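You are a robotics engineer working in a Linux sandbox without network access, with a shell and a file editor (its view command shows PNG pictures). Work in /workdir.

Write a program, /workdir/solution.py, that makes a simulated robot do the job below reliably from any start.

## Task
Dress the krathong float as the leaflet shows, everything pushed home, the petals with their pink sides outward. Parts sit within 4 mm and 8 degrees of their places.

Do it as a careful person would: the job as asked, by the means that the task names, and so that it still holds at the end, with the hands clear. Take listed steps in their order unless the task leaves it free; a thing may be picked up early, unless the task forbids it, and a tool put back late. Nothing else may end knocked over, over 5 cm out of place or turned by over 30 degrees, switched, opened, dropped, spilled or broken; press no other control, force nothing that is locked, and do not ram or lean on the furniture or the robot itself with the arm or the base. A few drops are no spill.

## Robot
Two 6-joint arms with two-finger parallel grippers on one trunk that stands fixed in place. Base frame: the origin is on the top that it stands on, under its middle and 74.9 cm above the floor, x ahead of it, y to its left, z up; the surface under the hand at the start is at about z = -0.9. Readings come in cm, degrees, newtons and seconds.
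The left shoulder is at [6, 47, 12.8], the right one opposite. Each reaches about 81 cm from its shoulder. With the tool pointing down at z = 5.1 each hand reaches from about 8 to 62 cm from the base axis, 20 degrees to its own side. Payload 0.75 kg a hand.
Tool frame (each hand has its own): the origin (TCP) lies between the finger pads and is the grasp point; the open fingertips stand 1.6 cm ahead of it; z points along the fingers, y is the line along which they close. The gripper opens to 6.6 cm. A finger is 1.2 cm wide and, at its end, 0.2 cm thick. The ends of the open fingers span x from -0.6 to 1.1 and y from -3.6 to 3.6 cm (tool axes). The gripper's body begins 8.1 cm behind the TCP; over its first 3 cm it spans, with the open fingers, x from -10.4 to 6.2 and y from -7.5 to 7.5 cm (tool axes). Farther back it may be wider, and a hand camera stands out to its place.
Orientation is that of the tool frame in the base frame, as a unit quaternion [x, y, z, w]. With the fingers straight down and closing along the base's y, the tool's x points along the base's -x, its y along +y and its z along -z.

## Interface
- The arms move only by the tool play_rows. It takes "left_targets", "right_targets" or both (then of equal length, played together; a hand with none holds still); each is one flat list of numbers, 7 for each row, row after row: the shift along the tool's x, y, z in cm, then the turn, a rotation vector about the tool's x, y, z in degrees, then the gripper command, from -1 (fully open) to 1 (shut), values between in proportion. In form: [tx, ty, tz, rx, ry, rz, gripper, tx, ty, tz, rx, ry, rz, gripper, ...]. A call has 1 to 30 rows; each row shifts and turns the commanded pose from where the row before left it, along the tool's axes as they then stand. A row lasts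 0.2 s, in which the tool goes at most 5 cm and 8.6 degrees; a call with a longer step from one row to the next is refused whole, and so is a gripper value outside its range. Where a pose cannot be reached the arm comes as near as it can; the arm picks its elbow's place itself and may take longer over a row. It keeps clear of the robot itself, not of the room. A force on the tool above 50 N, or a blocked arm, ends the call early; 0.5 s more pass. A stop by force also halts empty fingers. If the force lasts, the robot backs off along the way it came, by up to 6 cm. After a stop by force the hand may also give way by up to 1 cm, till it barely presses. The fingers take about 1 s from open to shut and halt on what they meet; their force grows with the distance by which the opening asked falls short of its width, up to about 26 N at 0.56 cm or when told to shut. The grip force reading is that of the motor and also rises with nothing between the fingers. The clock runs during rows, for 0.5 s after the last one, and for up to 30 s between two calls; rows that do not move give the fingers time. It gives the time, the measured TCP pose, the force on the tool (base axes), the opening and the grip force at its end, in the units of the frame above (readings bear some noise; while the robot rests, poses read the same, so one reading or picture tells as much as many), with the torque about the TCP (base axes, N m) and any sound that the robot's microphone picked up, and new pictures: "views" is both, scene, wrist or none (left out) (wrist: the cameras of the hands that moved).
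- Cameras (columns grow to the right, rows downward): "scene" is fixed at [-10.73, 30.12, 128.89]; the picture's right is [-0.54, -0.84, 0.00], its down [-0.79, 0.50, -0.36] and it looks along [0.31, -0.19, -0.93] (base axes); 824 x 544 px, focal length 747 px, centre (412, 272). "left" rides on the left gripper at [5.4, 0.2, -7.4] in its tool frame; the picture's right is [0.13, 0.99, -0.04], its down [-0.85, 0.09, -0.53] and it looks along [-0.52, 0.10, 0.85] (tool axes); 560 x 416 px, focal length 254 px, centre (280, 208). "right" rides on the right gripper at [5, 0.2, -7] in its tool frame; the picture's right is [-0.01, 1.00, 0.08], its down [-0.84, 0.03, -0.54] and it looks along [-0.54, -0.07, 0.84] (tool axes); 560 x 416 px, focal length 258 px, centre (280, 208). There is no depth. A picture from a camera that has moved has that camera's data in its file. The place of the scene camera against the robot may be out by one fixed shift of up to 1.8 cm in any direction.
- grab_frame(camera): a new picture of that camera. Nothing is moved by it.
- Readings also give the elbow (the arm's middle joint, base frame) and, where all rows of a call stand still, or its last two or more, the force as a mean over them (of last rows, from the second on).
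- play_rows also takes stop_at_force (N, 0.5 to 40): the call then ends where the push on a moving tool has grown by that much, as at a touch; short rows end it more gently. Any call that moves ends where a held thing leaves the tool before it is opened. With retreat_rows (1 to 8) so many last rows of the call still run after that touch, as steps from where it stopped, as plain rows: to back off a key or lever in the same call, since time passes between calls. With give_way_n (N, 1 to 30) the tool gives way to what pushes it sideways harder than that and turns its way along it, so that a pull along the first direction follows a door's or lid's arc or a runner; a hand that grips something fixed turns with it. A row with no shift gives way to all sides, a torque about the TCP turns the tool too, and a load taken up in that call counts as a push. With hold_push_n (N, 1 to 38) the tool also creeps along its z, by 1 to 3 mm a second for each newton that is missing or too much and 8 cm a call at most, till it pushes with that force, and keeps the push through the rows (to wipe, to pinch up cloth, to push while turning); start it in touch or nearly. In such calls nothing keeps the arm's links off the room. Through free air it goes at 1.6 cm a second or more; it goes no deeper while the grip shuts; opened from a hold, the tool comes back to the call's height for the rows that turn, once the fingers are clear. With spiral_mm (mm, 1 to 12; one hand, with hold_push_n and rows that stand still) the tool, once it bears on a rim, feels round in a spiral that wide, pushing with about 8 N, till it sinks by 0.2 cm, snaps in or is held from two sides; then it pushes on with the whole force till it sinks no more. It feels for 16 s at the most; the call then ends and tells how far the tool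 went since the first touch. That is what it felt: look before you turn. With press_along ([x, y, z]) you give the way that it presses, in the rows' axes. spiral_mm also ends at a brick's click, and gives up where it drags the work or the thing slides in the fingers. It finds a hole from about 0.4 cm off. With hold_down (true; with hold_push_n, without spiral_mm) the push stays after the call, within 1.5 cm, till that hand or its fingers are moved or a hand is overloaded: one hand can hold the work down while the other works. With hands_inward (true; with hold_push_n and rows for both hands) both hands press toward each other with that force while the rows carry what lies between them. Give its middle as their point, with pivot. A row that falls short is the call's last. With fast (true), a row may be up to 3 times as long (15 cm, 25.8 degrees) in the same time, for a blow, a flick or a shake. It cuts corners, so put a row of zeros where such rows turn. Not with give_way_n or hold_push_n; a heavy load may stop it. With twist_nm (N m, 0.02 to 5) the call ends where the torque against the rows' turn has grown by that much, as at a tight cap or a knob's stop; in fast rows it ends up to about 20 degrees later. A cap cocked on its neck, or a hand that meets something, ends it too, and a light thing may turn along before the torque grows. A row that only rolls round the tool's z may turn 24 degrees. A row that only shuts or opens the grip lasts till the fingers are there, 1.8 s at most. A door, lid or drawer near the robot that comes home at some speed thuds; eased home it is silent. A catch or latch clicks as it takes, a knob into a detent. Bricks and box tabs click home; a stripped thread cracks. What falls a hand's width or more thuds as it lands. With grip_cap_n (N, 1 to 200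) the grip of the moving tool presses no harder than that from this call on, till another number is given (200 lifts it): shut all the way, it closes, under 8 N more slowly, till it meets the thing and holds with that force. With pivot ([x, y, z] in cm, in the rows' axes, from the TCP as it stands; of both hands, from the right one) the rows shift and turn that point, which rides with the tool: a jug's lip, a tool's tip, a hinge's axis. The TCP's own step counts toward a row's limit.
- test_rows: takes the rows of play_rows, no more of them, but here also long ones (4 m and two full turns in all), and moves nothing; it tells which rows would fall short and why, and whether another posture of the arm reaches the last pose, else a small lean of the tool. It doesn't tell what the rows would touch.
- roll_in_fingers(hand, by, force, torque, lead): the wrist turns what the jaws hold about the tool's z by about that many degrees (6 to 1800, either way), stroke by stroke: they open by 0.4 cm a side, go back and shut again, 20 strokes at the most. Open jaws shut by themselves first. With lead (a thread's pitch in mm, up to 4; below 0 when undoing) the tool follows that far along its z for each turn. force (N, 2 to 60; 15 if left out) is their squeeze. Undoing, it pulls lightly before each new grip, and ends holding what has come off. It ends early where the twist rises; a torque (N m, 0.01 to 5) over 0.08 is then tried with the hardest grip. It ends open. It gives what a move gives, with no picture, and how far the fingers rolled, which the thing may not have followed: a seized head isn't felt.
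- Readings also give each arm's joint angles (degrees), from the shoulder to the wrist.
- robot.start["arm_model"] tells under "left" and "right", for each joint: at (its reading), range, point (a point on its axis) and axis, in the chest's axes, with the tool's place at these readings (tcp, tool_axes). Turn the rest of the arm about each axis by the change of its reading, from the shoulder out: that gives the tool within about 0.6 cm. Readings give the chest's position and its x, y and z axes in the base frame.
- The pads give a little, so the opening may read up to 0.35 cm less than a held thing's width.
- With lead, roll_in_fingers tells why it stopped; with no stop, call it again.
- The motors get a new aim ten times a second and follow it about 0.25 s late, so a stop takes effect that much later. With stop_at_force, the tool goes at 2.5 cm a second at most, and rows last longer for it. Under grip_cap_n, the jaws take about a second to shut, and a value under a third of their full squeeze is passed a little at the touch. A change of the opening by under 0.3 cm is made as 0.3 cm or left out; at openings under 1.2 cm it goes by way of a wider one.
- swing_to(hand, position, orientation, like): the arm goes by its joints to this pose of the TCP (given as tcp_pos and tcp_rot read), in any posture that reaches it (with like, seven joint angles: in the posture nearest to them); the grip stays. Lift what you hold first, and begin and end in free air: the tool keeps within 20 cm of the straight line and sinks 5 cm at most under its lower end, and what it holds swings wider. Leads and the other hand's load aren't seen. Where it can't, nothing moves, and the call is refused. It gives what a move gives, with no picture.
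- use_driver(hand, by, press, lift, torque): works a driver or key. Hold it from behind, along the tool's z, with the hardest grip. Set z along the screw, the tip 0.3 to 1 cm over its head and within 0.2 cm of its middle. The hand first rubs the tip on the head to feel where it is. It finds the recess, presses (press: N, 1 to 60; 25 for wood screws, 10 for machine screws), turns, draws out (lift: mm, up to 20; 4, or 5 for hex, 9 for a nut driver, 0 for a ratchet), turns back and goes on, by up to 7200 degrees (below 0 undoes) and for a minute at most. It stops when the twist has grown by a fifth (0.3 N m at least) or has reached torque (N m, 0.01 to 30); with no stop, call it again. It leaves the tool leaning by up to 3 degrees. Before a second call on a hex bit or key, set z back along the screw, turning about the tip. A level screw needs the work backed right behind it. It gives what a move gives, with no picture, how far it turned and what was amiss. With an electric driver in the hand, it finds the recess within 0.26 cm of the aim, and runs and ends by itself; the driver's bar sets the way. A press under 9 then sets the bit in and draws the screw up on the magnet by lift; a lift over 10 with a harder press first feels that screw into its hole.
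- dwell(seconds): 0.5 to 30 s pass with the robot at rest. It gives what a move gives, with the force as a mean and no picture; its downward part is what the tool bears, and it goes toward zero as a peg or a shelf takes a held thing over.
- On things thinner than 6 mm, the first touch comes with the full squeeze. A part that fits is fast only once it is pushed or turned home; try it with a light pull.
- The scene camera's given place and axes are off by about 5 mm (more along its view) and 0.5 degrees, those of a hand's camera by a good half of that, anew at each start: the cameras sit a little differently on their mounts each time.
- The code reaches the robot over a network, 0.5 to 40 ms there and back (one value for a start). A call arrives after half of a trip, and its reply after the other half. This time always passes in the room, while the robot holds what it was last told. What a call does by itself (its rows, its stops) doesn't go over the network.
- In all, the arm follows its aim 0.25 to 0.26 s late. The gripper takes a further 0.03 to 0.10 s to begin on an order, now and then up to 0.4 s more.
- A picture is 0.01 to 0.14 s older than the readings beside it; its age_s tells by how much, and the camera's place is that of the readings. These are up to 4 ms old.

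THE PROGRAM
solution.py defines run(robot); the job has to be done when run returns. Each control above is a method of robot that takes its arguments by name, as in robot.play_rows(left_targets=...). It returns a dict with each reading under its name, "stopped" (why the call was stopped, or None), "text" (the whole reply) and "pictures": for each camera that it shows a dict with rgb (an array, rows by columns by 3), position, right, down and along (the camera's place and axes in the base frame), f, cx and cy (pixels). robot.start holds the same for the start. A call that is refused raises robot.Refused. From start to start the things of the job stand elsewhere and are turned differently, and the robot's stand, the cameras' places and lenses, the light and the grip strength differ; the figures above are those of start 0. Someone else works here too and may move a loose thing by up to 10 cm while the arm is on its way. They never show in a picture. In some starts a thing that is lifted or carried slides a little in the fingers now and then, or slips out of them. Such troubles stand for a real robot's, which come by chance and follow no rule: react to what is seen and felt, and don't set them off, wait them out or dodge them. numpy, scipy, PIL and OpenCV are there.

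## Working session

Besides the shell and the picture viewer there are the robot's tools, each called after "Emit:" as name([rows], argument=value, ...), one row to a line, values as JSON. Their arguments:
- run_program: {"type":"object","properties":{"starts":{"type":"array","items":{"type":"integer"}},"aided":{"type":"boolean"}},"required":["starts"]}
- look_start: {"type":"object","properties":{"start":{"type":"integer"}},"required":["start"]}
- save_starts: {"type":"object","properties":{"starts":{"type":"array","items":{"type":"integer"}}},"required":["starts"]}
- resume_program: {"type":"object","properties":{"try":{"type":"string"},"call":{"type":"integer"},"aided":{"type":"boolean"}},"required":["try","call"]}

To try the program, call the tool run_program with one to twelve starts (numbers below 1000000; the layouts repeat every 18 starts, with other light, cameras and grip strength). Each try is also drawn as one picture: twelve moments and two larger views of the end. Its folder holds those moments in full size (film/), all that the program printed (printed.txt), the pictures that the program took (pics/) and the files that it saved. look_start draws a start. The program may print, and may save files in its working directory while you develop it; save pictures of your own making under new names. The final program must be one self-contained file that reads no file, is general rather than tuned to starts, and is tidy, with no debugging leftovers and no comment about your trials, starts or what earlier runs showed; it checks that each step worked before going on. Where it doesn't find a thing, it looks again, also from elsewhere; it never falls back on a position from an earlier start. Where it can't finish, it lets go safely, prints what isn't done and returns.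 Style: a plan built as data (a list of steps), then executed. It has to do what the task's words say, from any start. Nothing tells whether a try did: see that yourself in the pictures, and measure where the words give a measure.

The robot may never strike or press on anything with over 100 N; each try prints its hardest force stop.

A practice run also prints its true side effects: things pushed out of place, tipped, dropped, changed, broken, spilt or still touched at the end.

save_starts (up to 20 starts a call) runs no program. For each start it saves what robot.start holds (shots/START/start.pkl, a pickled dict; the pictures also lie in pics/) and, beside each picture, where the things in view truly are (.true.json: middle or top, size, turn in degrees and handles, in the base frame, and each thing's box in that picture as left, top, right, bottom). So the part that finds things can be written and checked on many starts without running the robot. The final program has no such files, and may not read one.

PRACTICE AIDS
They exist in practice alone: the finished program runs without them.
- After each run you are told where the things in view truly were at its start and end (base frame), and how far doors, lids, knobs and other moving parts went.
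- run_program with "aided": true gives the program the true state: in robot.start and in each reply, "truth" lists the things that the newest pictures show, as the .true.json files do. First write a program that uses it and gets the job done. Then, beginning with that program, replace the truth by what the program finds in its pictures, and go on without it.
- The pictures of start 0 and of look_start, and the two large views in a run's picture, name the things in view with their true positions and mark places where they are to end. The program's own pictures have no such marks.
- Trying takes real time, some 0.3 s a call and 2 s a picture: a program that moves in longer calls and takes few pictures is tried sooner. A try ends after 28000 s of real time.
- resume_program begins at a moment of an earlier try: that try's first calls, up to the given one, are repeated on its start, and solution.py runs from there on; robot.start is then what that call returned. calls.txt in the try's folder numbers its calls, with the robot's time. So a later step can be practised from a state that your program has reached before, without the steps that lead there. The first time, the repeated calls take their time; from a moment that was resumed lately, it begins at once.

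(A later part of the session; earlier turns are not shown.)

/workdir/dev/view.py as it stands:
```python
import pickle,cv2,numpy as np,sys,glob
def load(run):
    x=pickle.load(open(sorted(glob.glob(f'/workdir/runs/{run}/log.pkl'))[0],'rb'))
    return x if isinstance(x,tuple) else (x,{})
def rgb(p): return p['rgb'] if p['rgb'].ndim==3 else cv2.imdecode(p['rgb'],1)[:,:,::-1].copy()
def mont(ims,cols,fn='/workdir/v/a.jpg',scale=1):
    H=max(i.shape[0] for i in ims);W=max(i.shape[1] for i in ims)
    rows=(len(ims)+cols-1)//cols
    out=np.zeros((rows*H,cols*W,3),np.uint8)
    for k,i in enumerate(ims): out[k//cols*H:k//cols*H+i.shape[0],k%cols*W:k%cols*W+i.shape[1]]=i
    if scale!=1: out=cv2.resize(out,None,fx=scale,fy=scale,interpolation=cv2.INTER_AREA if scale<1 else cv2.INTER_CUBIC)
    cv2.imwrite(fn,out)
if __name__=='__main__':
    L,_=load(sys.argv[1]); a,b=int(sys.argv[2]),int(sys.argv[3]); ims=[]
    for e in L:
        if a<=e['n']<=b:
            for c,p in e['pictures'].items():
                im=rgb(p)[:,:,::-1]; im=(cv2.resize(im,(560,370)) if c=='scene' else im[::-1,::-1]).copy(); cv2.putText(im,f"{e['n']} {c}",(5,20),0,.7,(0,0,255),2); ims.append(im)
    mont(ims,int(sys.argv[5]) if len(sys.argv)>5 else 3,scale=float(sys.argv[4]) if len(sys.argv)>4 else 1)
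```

```bash
cd /workdir; cat dev/ends.py; python dev/ends.py 048; ls -la v/a.jpg
rm -rf old/src048; cp -r src old/src048; ls runs/048_start595328 runs/048_start595328/film
```

```text
"""last two pictures of each try of a batch"""
import sys,glob,cv2,os; sys.path.insert(0,'/workdir/dev')
from view import mont
ims=[]
for d in sorted(glob.glob(f'/workdir/runs/{sys.argv[1]}_start*')):
    fs=sorted(glob.glob(d+'/pics/*.png'),key=lambda f:int(os.path.basename(f).split('_')[0]))[-2:]
    for f in fs:
        im=cv2.imread(f)[::-1,::-1][140:410,165:395].copy(); cv2.putText(im,d.split('start')[-1],(3,14),0,.5,(0,0,255),2); ims.append(im)
mont(ims,6)
-rw-r--r-- 1 agent agent 690845 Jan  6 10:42 v/a.jpg
runs/048_start595328:
calls.txt
film
film.png
pics
printed.txt
solution.py

runs/048_start595328/film:
00_0s.png
01_53s.png
02_96s.png
03_179s.png
04_253s.png
05_395s.png
06_544s.png
07_794s.png
08_929s.png
09_1148s.png
10_1346s.png
11_1597s.png
```

View /workdir/v/a.jpg

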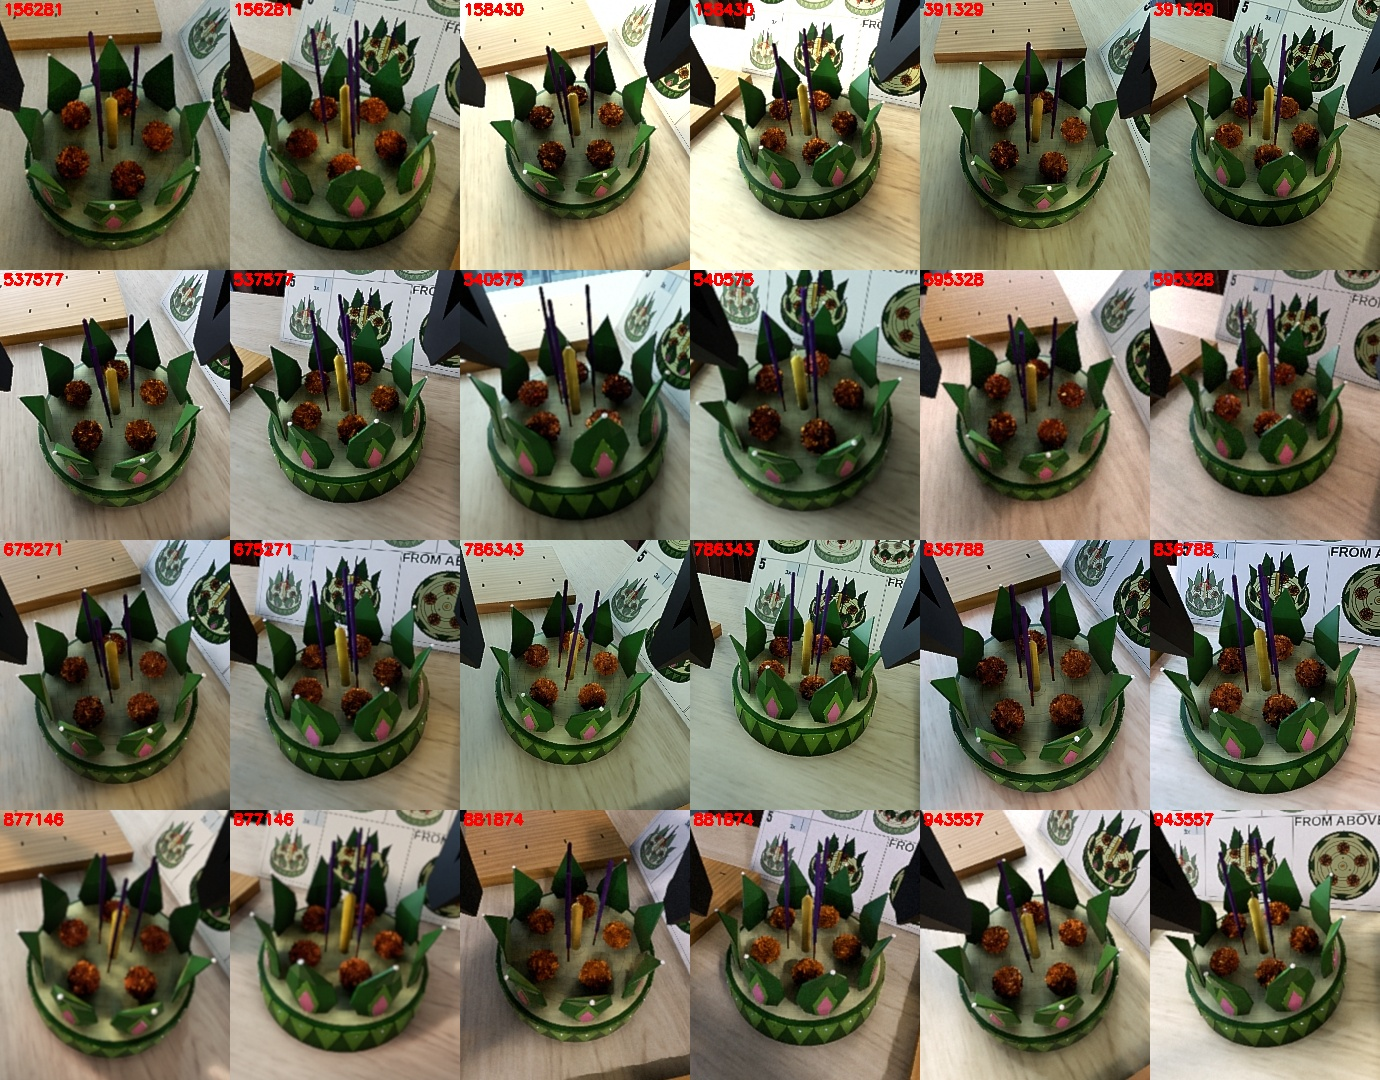

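```bash
cd /workdir && python - <<'E'
import sys,glob,cv2,os,numpy as np
ims=[]
for d in sorted(glob.glob('runs/048_start*')):
    fs=sorted(glob.glob(d+'/pics/*.png'),key=lambda f:int(os.path.basename(f).split('_')[0]))[-2:]
    for f in fs:
        im=cv2.imread(f)[::-1,::-1][145:335,232:328]
        im=cv2.resize(im,None,fx=2.7,fy=2.7,interpolation=cv2.INTER_CUBIC)
        im=(255*(im/255.)**0.62).astype(np.uint8)
        cv2.putText(im,d.split('start')[-1],(3,500),0,.6,(0,0,255),2); ims.append(im)
for k in range(2):
    g=ims[12*k:12*k+12]
    cv2.imwrite(f'v/z{k}.jpg',np.vstack([np.hstack(g[:6]),np.hstack(g[6:])]),[1,92])
E
cat runs/048_start*/printed.txt | sort | uniq -c; cmp solution.py runs/048_start595328/solution.py && echo "same as run"; ls runs/048_start595328; head -3 runs/048_start595328/calls.txt
```

```text
     12 The krathong is dressed.
same as run
calls.txt
film
film.png
pics
printed.txt
solution.py
1 0.8 s swing_to
2 1.5 s swing_to
3 2.2 s play_rows
```

View /workdir/v/z0.jpg

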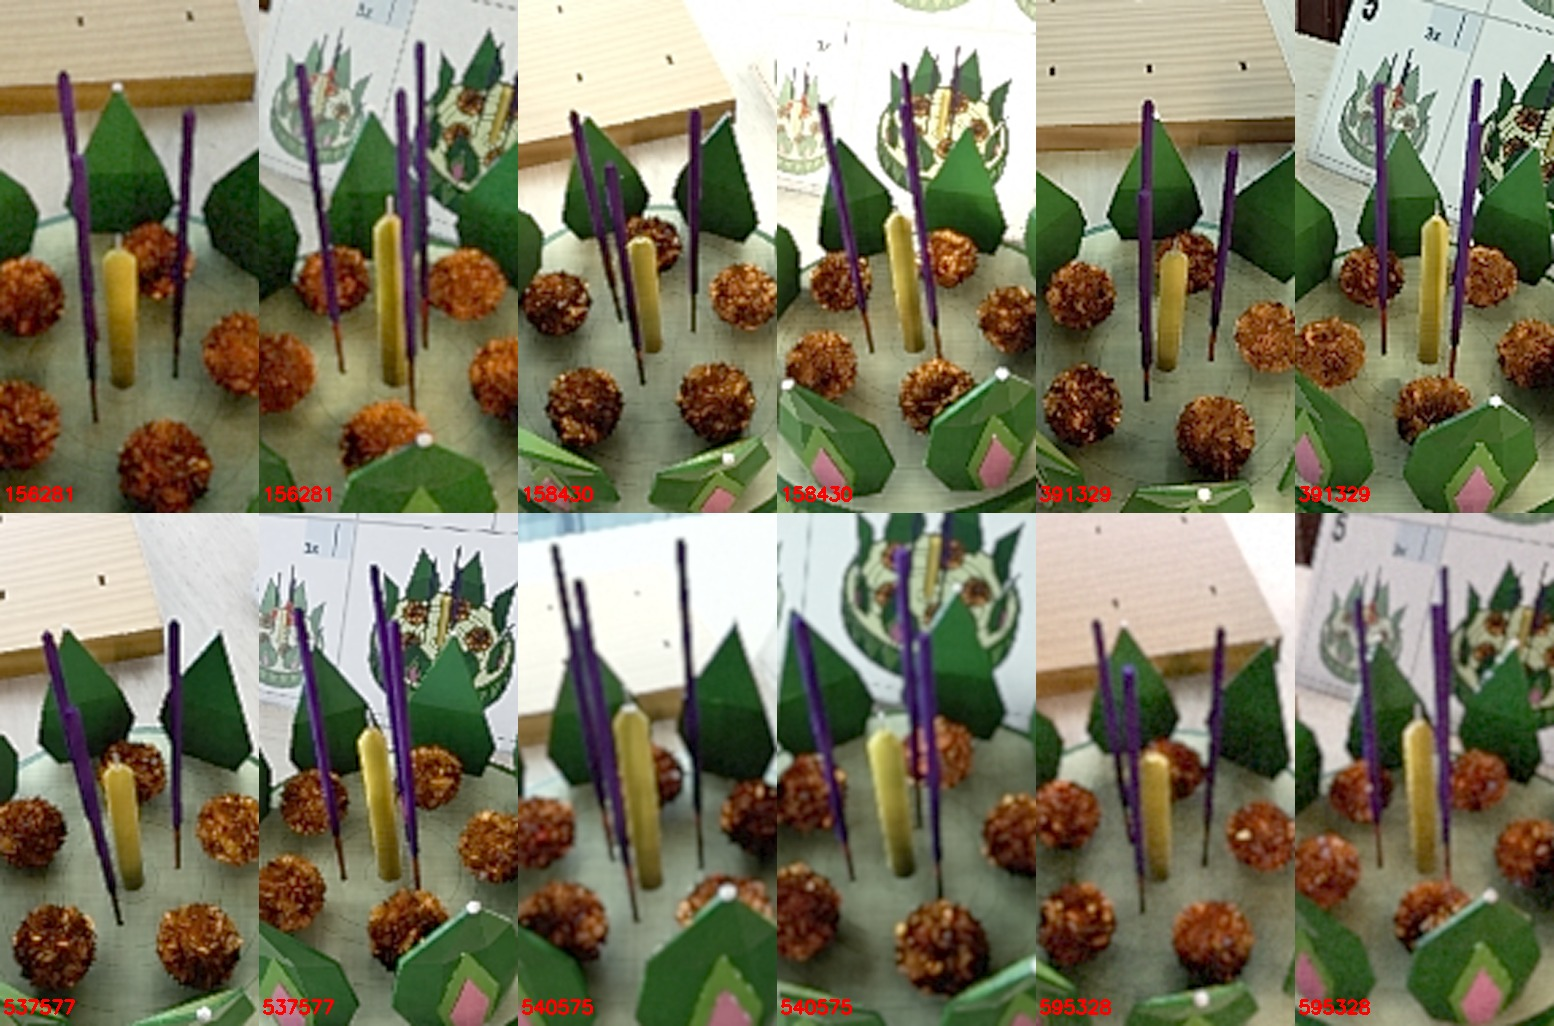

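View /workdir/v/z1.jpg

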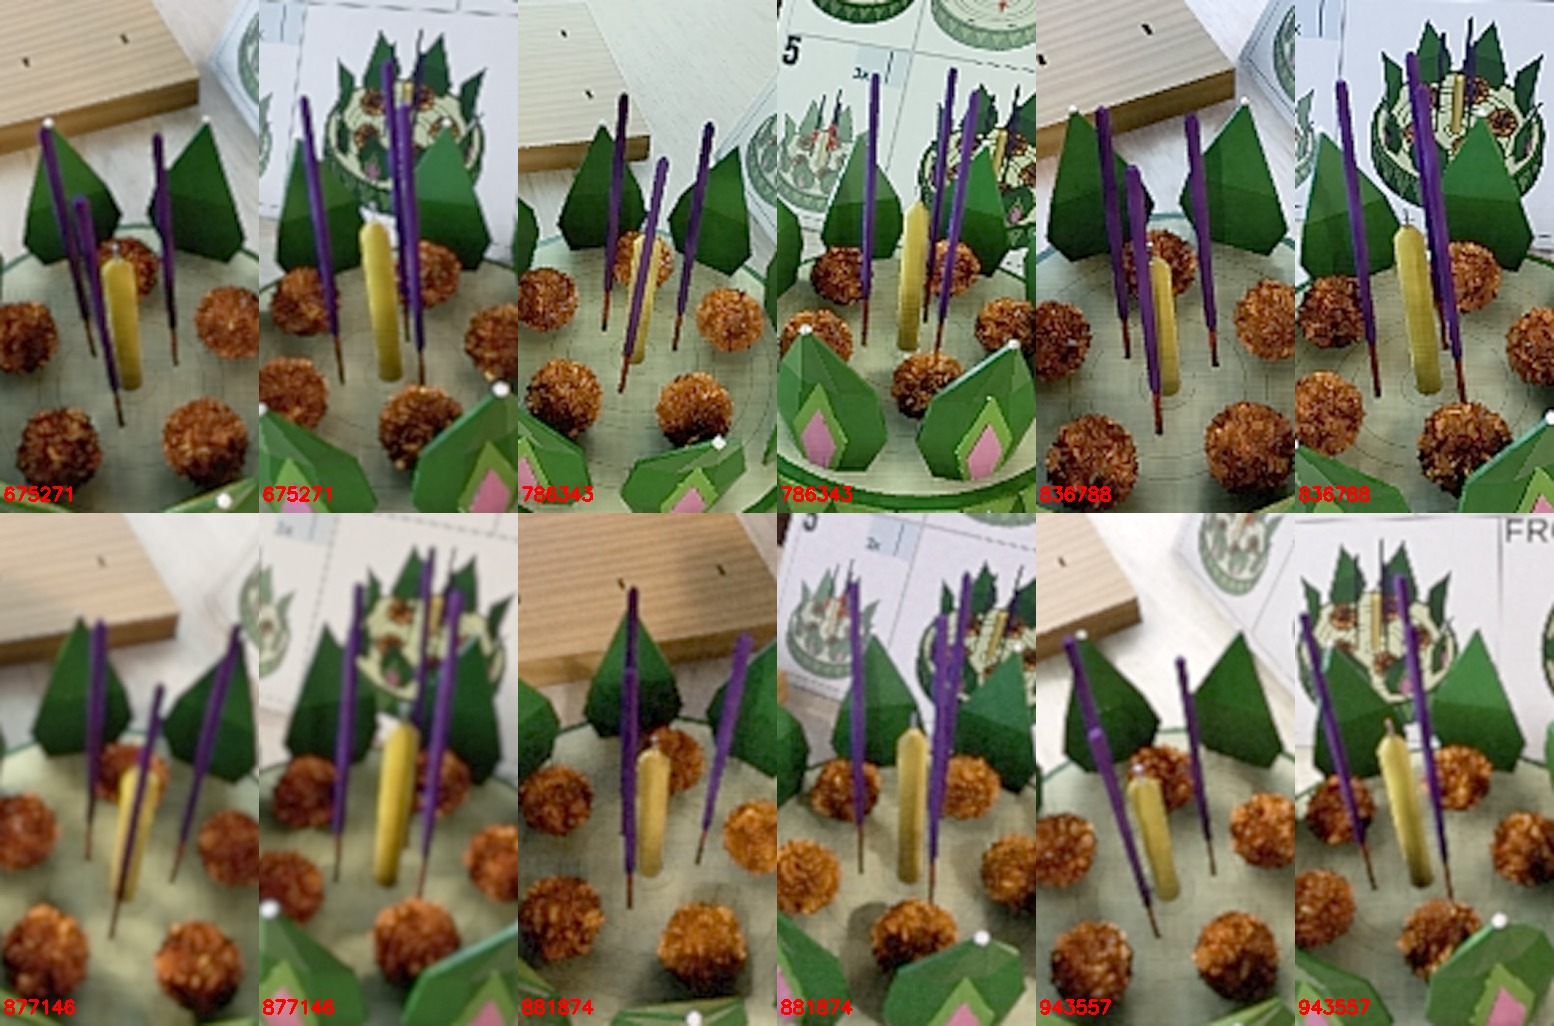

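View /workdir/runs/048_start943557/film.png

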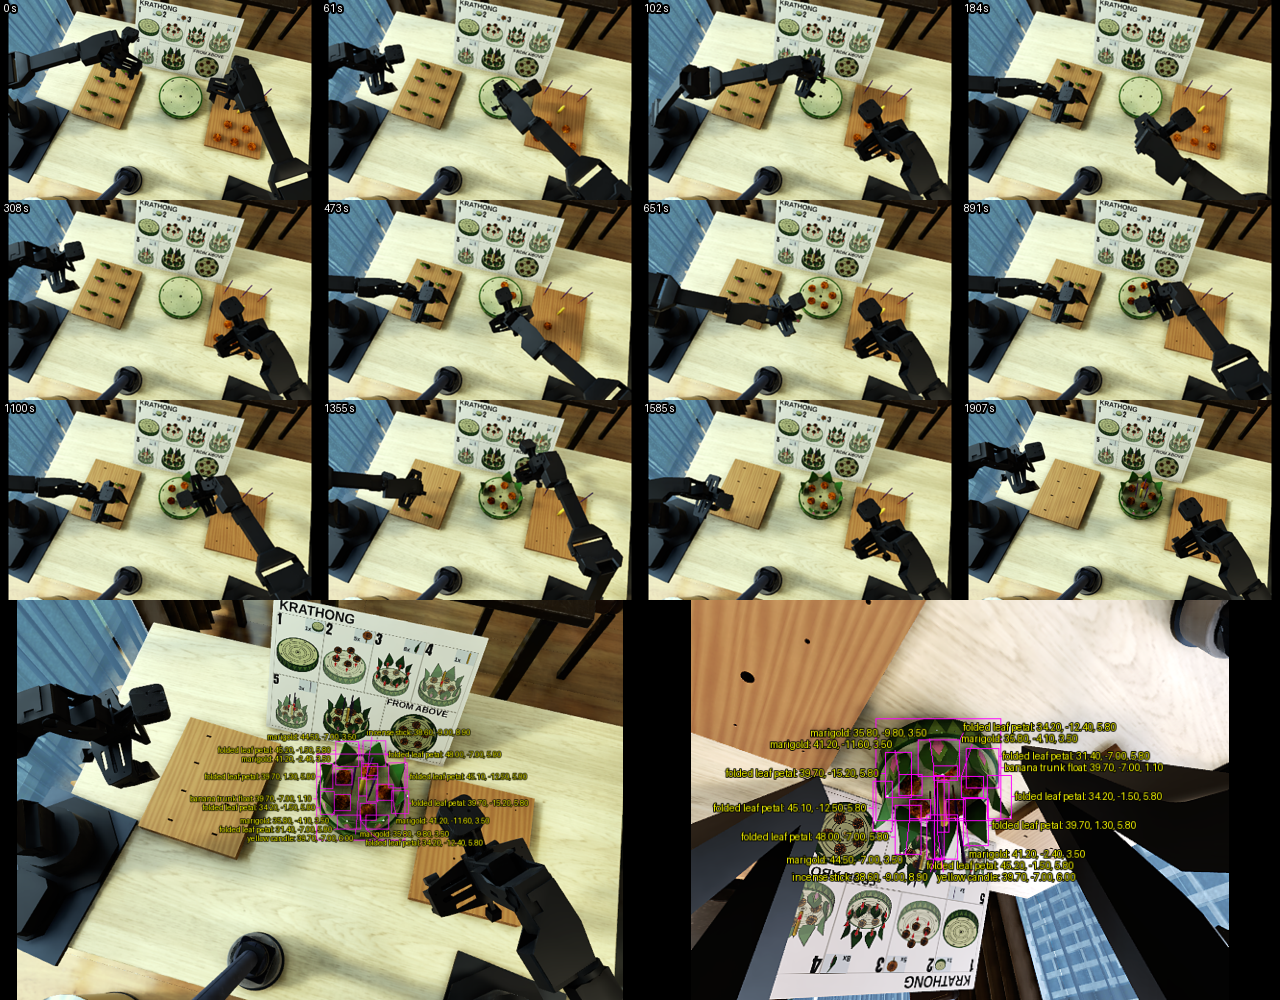

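View /workdir/runs/048_start391329/film.png

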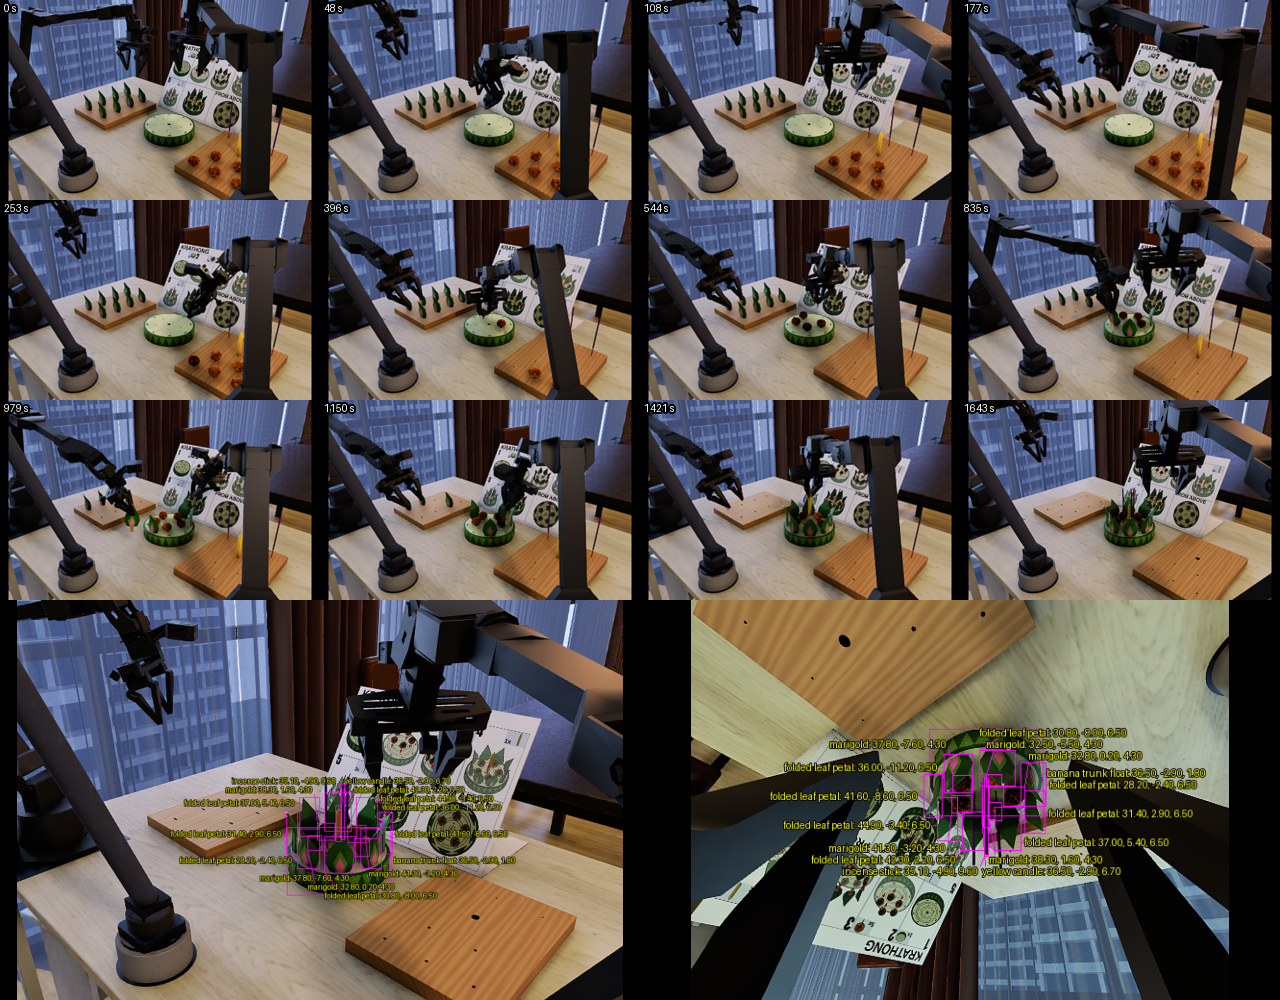

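```bash
cd /workdir && python - <<'E'
import cv2,glob,numpy as np
out=[]
for s,(cx,cy) in (('943557',(.572,.45)),('391329',(.532,.57))):
    im=cv2.imread(sorted(glob.glob(f'runs/048_start{s}/film/*.png'))[-1]); h,w=im.shape[:2]
    x,y,r=int(cx*w),int(cy*h),int(h*.17)
    c=cv2.resize(im[y-r:y+r,x-r:x+r],(700,700),interpolation=cv2.INTER_CUBIC)
    out.append((255*(c/255.)**.65).astype(np.uint8))
cv2.imwrite('v/z2.jpg',np.hstack(out))
E
cmp solution.py old/clean048.py && echo clean; grep -nE "open\(|pickle|truth|imwrite|imread|np\.load|/workdir" solution.py; grep -n "^import\|^from" solution.py; grep -niE "#.*(start|trial|run|earlier)" solution.py; python -m pyflakes solution.py 2>&1 | head; tail -45 solution.py
```

```text
clean
5:import copy
6:import heapq
7:import itertools
8:from dataclasses import dataclass
9:from functools import lru_cache
11:import cv2
12:import numpy as np
13:from scipy.optimize import least_squares
14:from scipy.spatial import ConvexHull
15:from scipy.spatial.distance import cdist
16:from scipy.spatial.transform import Rotation
285:# The trunk, the arms' bases, and the unseen room outside them.
322:# A part's frame starts at its tip, with z along it and x toward a petal's pink side.
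752:        dark = (rgb[:, :, 1] < level * ground) & (g < 0.87 * ground)  # the trunk's fine rings fade in the blur
1815:            slip = 0.5 if goal is None else 0.2  # a slip that shows twice running is only a doubtful fit
python3.13: No module named pyflakes
        arm, part = grasp.arm, grasp.part
        part.pose = self.room.seat(part.hole)
        self.let_go(arm, part)
        if self.sight_part(arm, part, [0.05, 0.05, 0.3, 0.03, 0.03, 1e-4 if part.kind.round else 0.04]) is None:
            raise Trouble("the %s did not stay in its hole" % part.kind.name)

    def check_dressing(self):
        if self.count() < len(HOLES):
            raise Trouble("a part has left the float")
        if any(part.proud for part in self.room.parts):
            raise Trouble("a part sits too high")

    def carry_aside(self, arm):
        if arm.kind:
            self.travel(arm, self.station(arm)[1])

    def put_down(self, arm):
        """Lower what a hand still holds till it touches, and let go there."""
        if arm.kind:
            points = np.vstack([apply(arm.tool @ arm.hold, arm.kind.skin), hand_corners(arm.tool, Arm.OPEN)])
            arm.lower(raised(arm.tool, self.room.table + 0.3 - points[:, 2].min()), PAD)
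            arm.kind = arm.hold = None
        arm.fingers(Arm.OPEN)


def run(robot):
    job, troubles = Job(robot), []
    setbacks = (Trouble, robot.Refused, ValueError, RuntimeError)  # the last two come from fits that break down
    ending = [Step("inspect_float"), Step("check_dressing")] + [Step("park", (arm,)) for arm in job.arms]
    while len(troubles) < 24 and sum(count == job.count() for count, _ in troubles) < 6:
        try:
            job.execute(job.preparation())
            job.execute(job.dressing() + ending)
            print("The krathong is dressed.")
            return
        except setbacks as trouble:
            troubles.append((job.count(), trouble))
    retreat = [Step(action, (arm,)) for action in ("carry_aside", "put_down", "park") for arm in job.arms]
    for step in [Step("wake")] + retreat if job.room else []:
        try:
            job.execute([step])
        except setbacks as trouble:
            print("Could not %s: %s." % (step.action.replace("_", " "), trouble))
    lacking = [name for hole, name in enumerate(HOLE_KINDS) if not job.room or hole not in job.room.seated()]
    print("Not done, since %s. The float lacks: %s." % (troubles[-1][1], ", ".join(lacking) or "nothing"))
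```

View /workdir/v/z2.jpg

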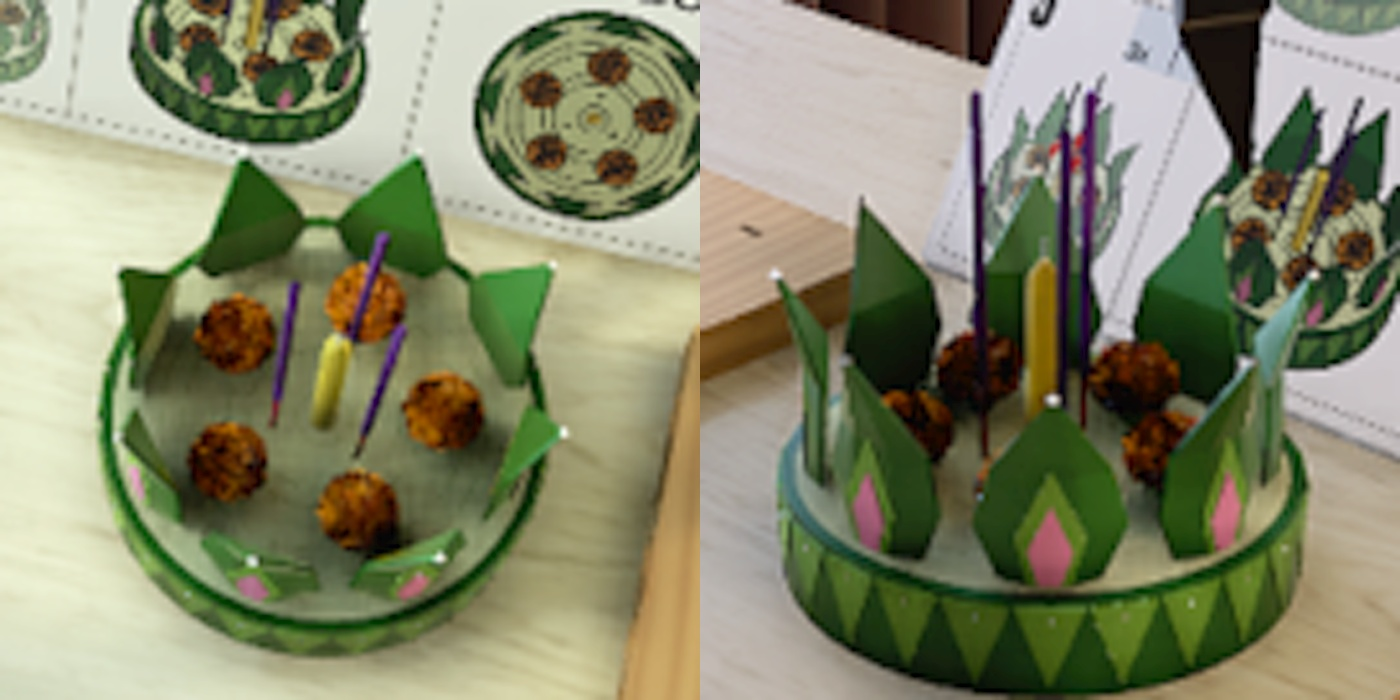

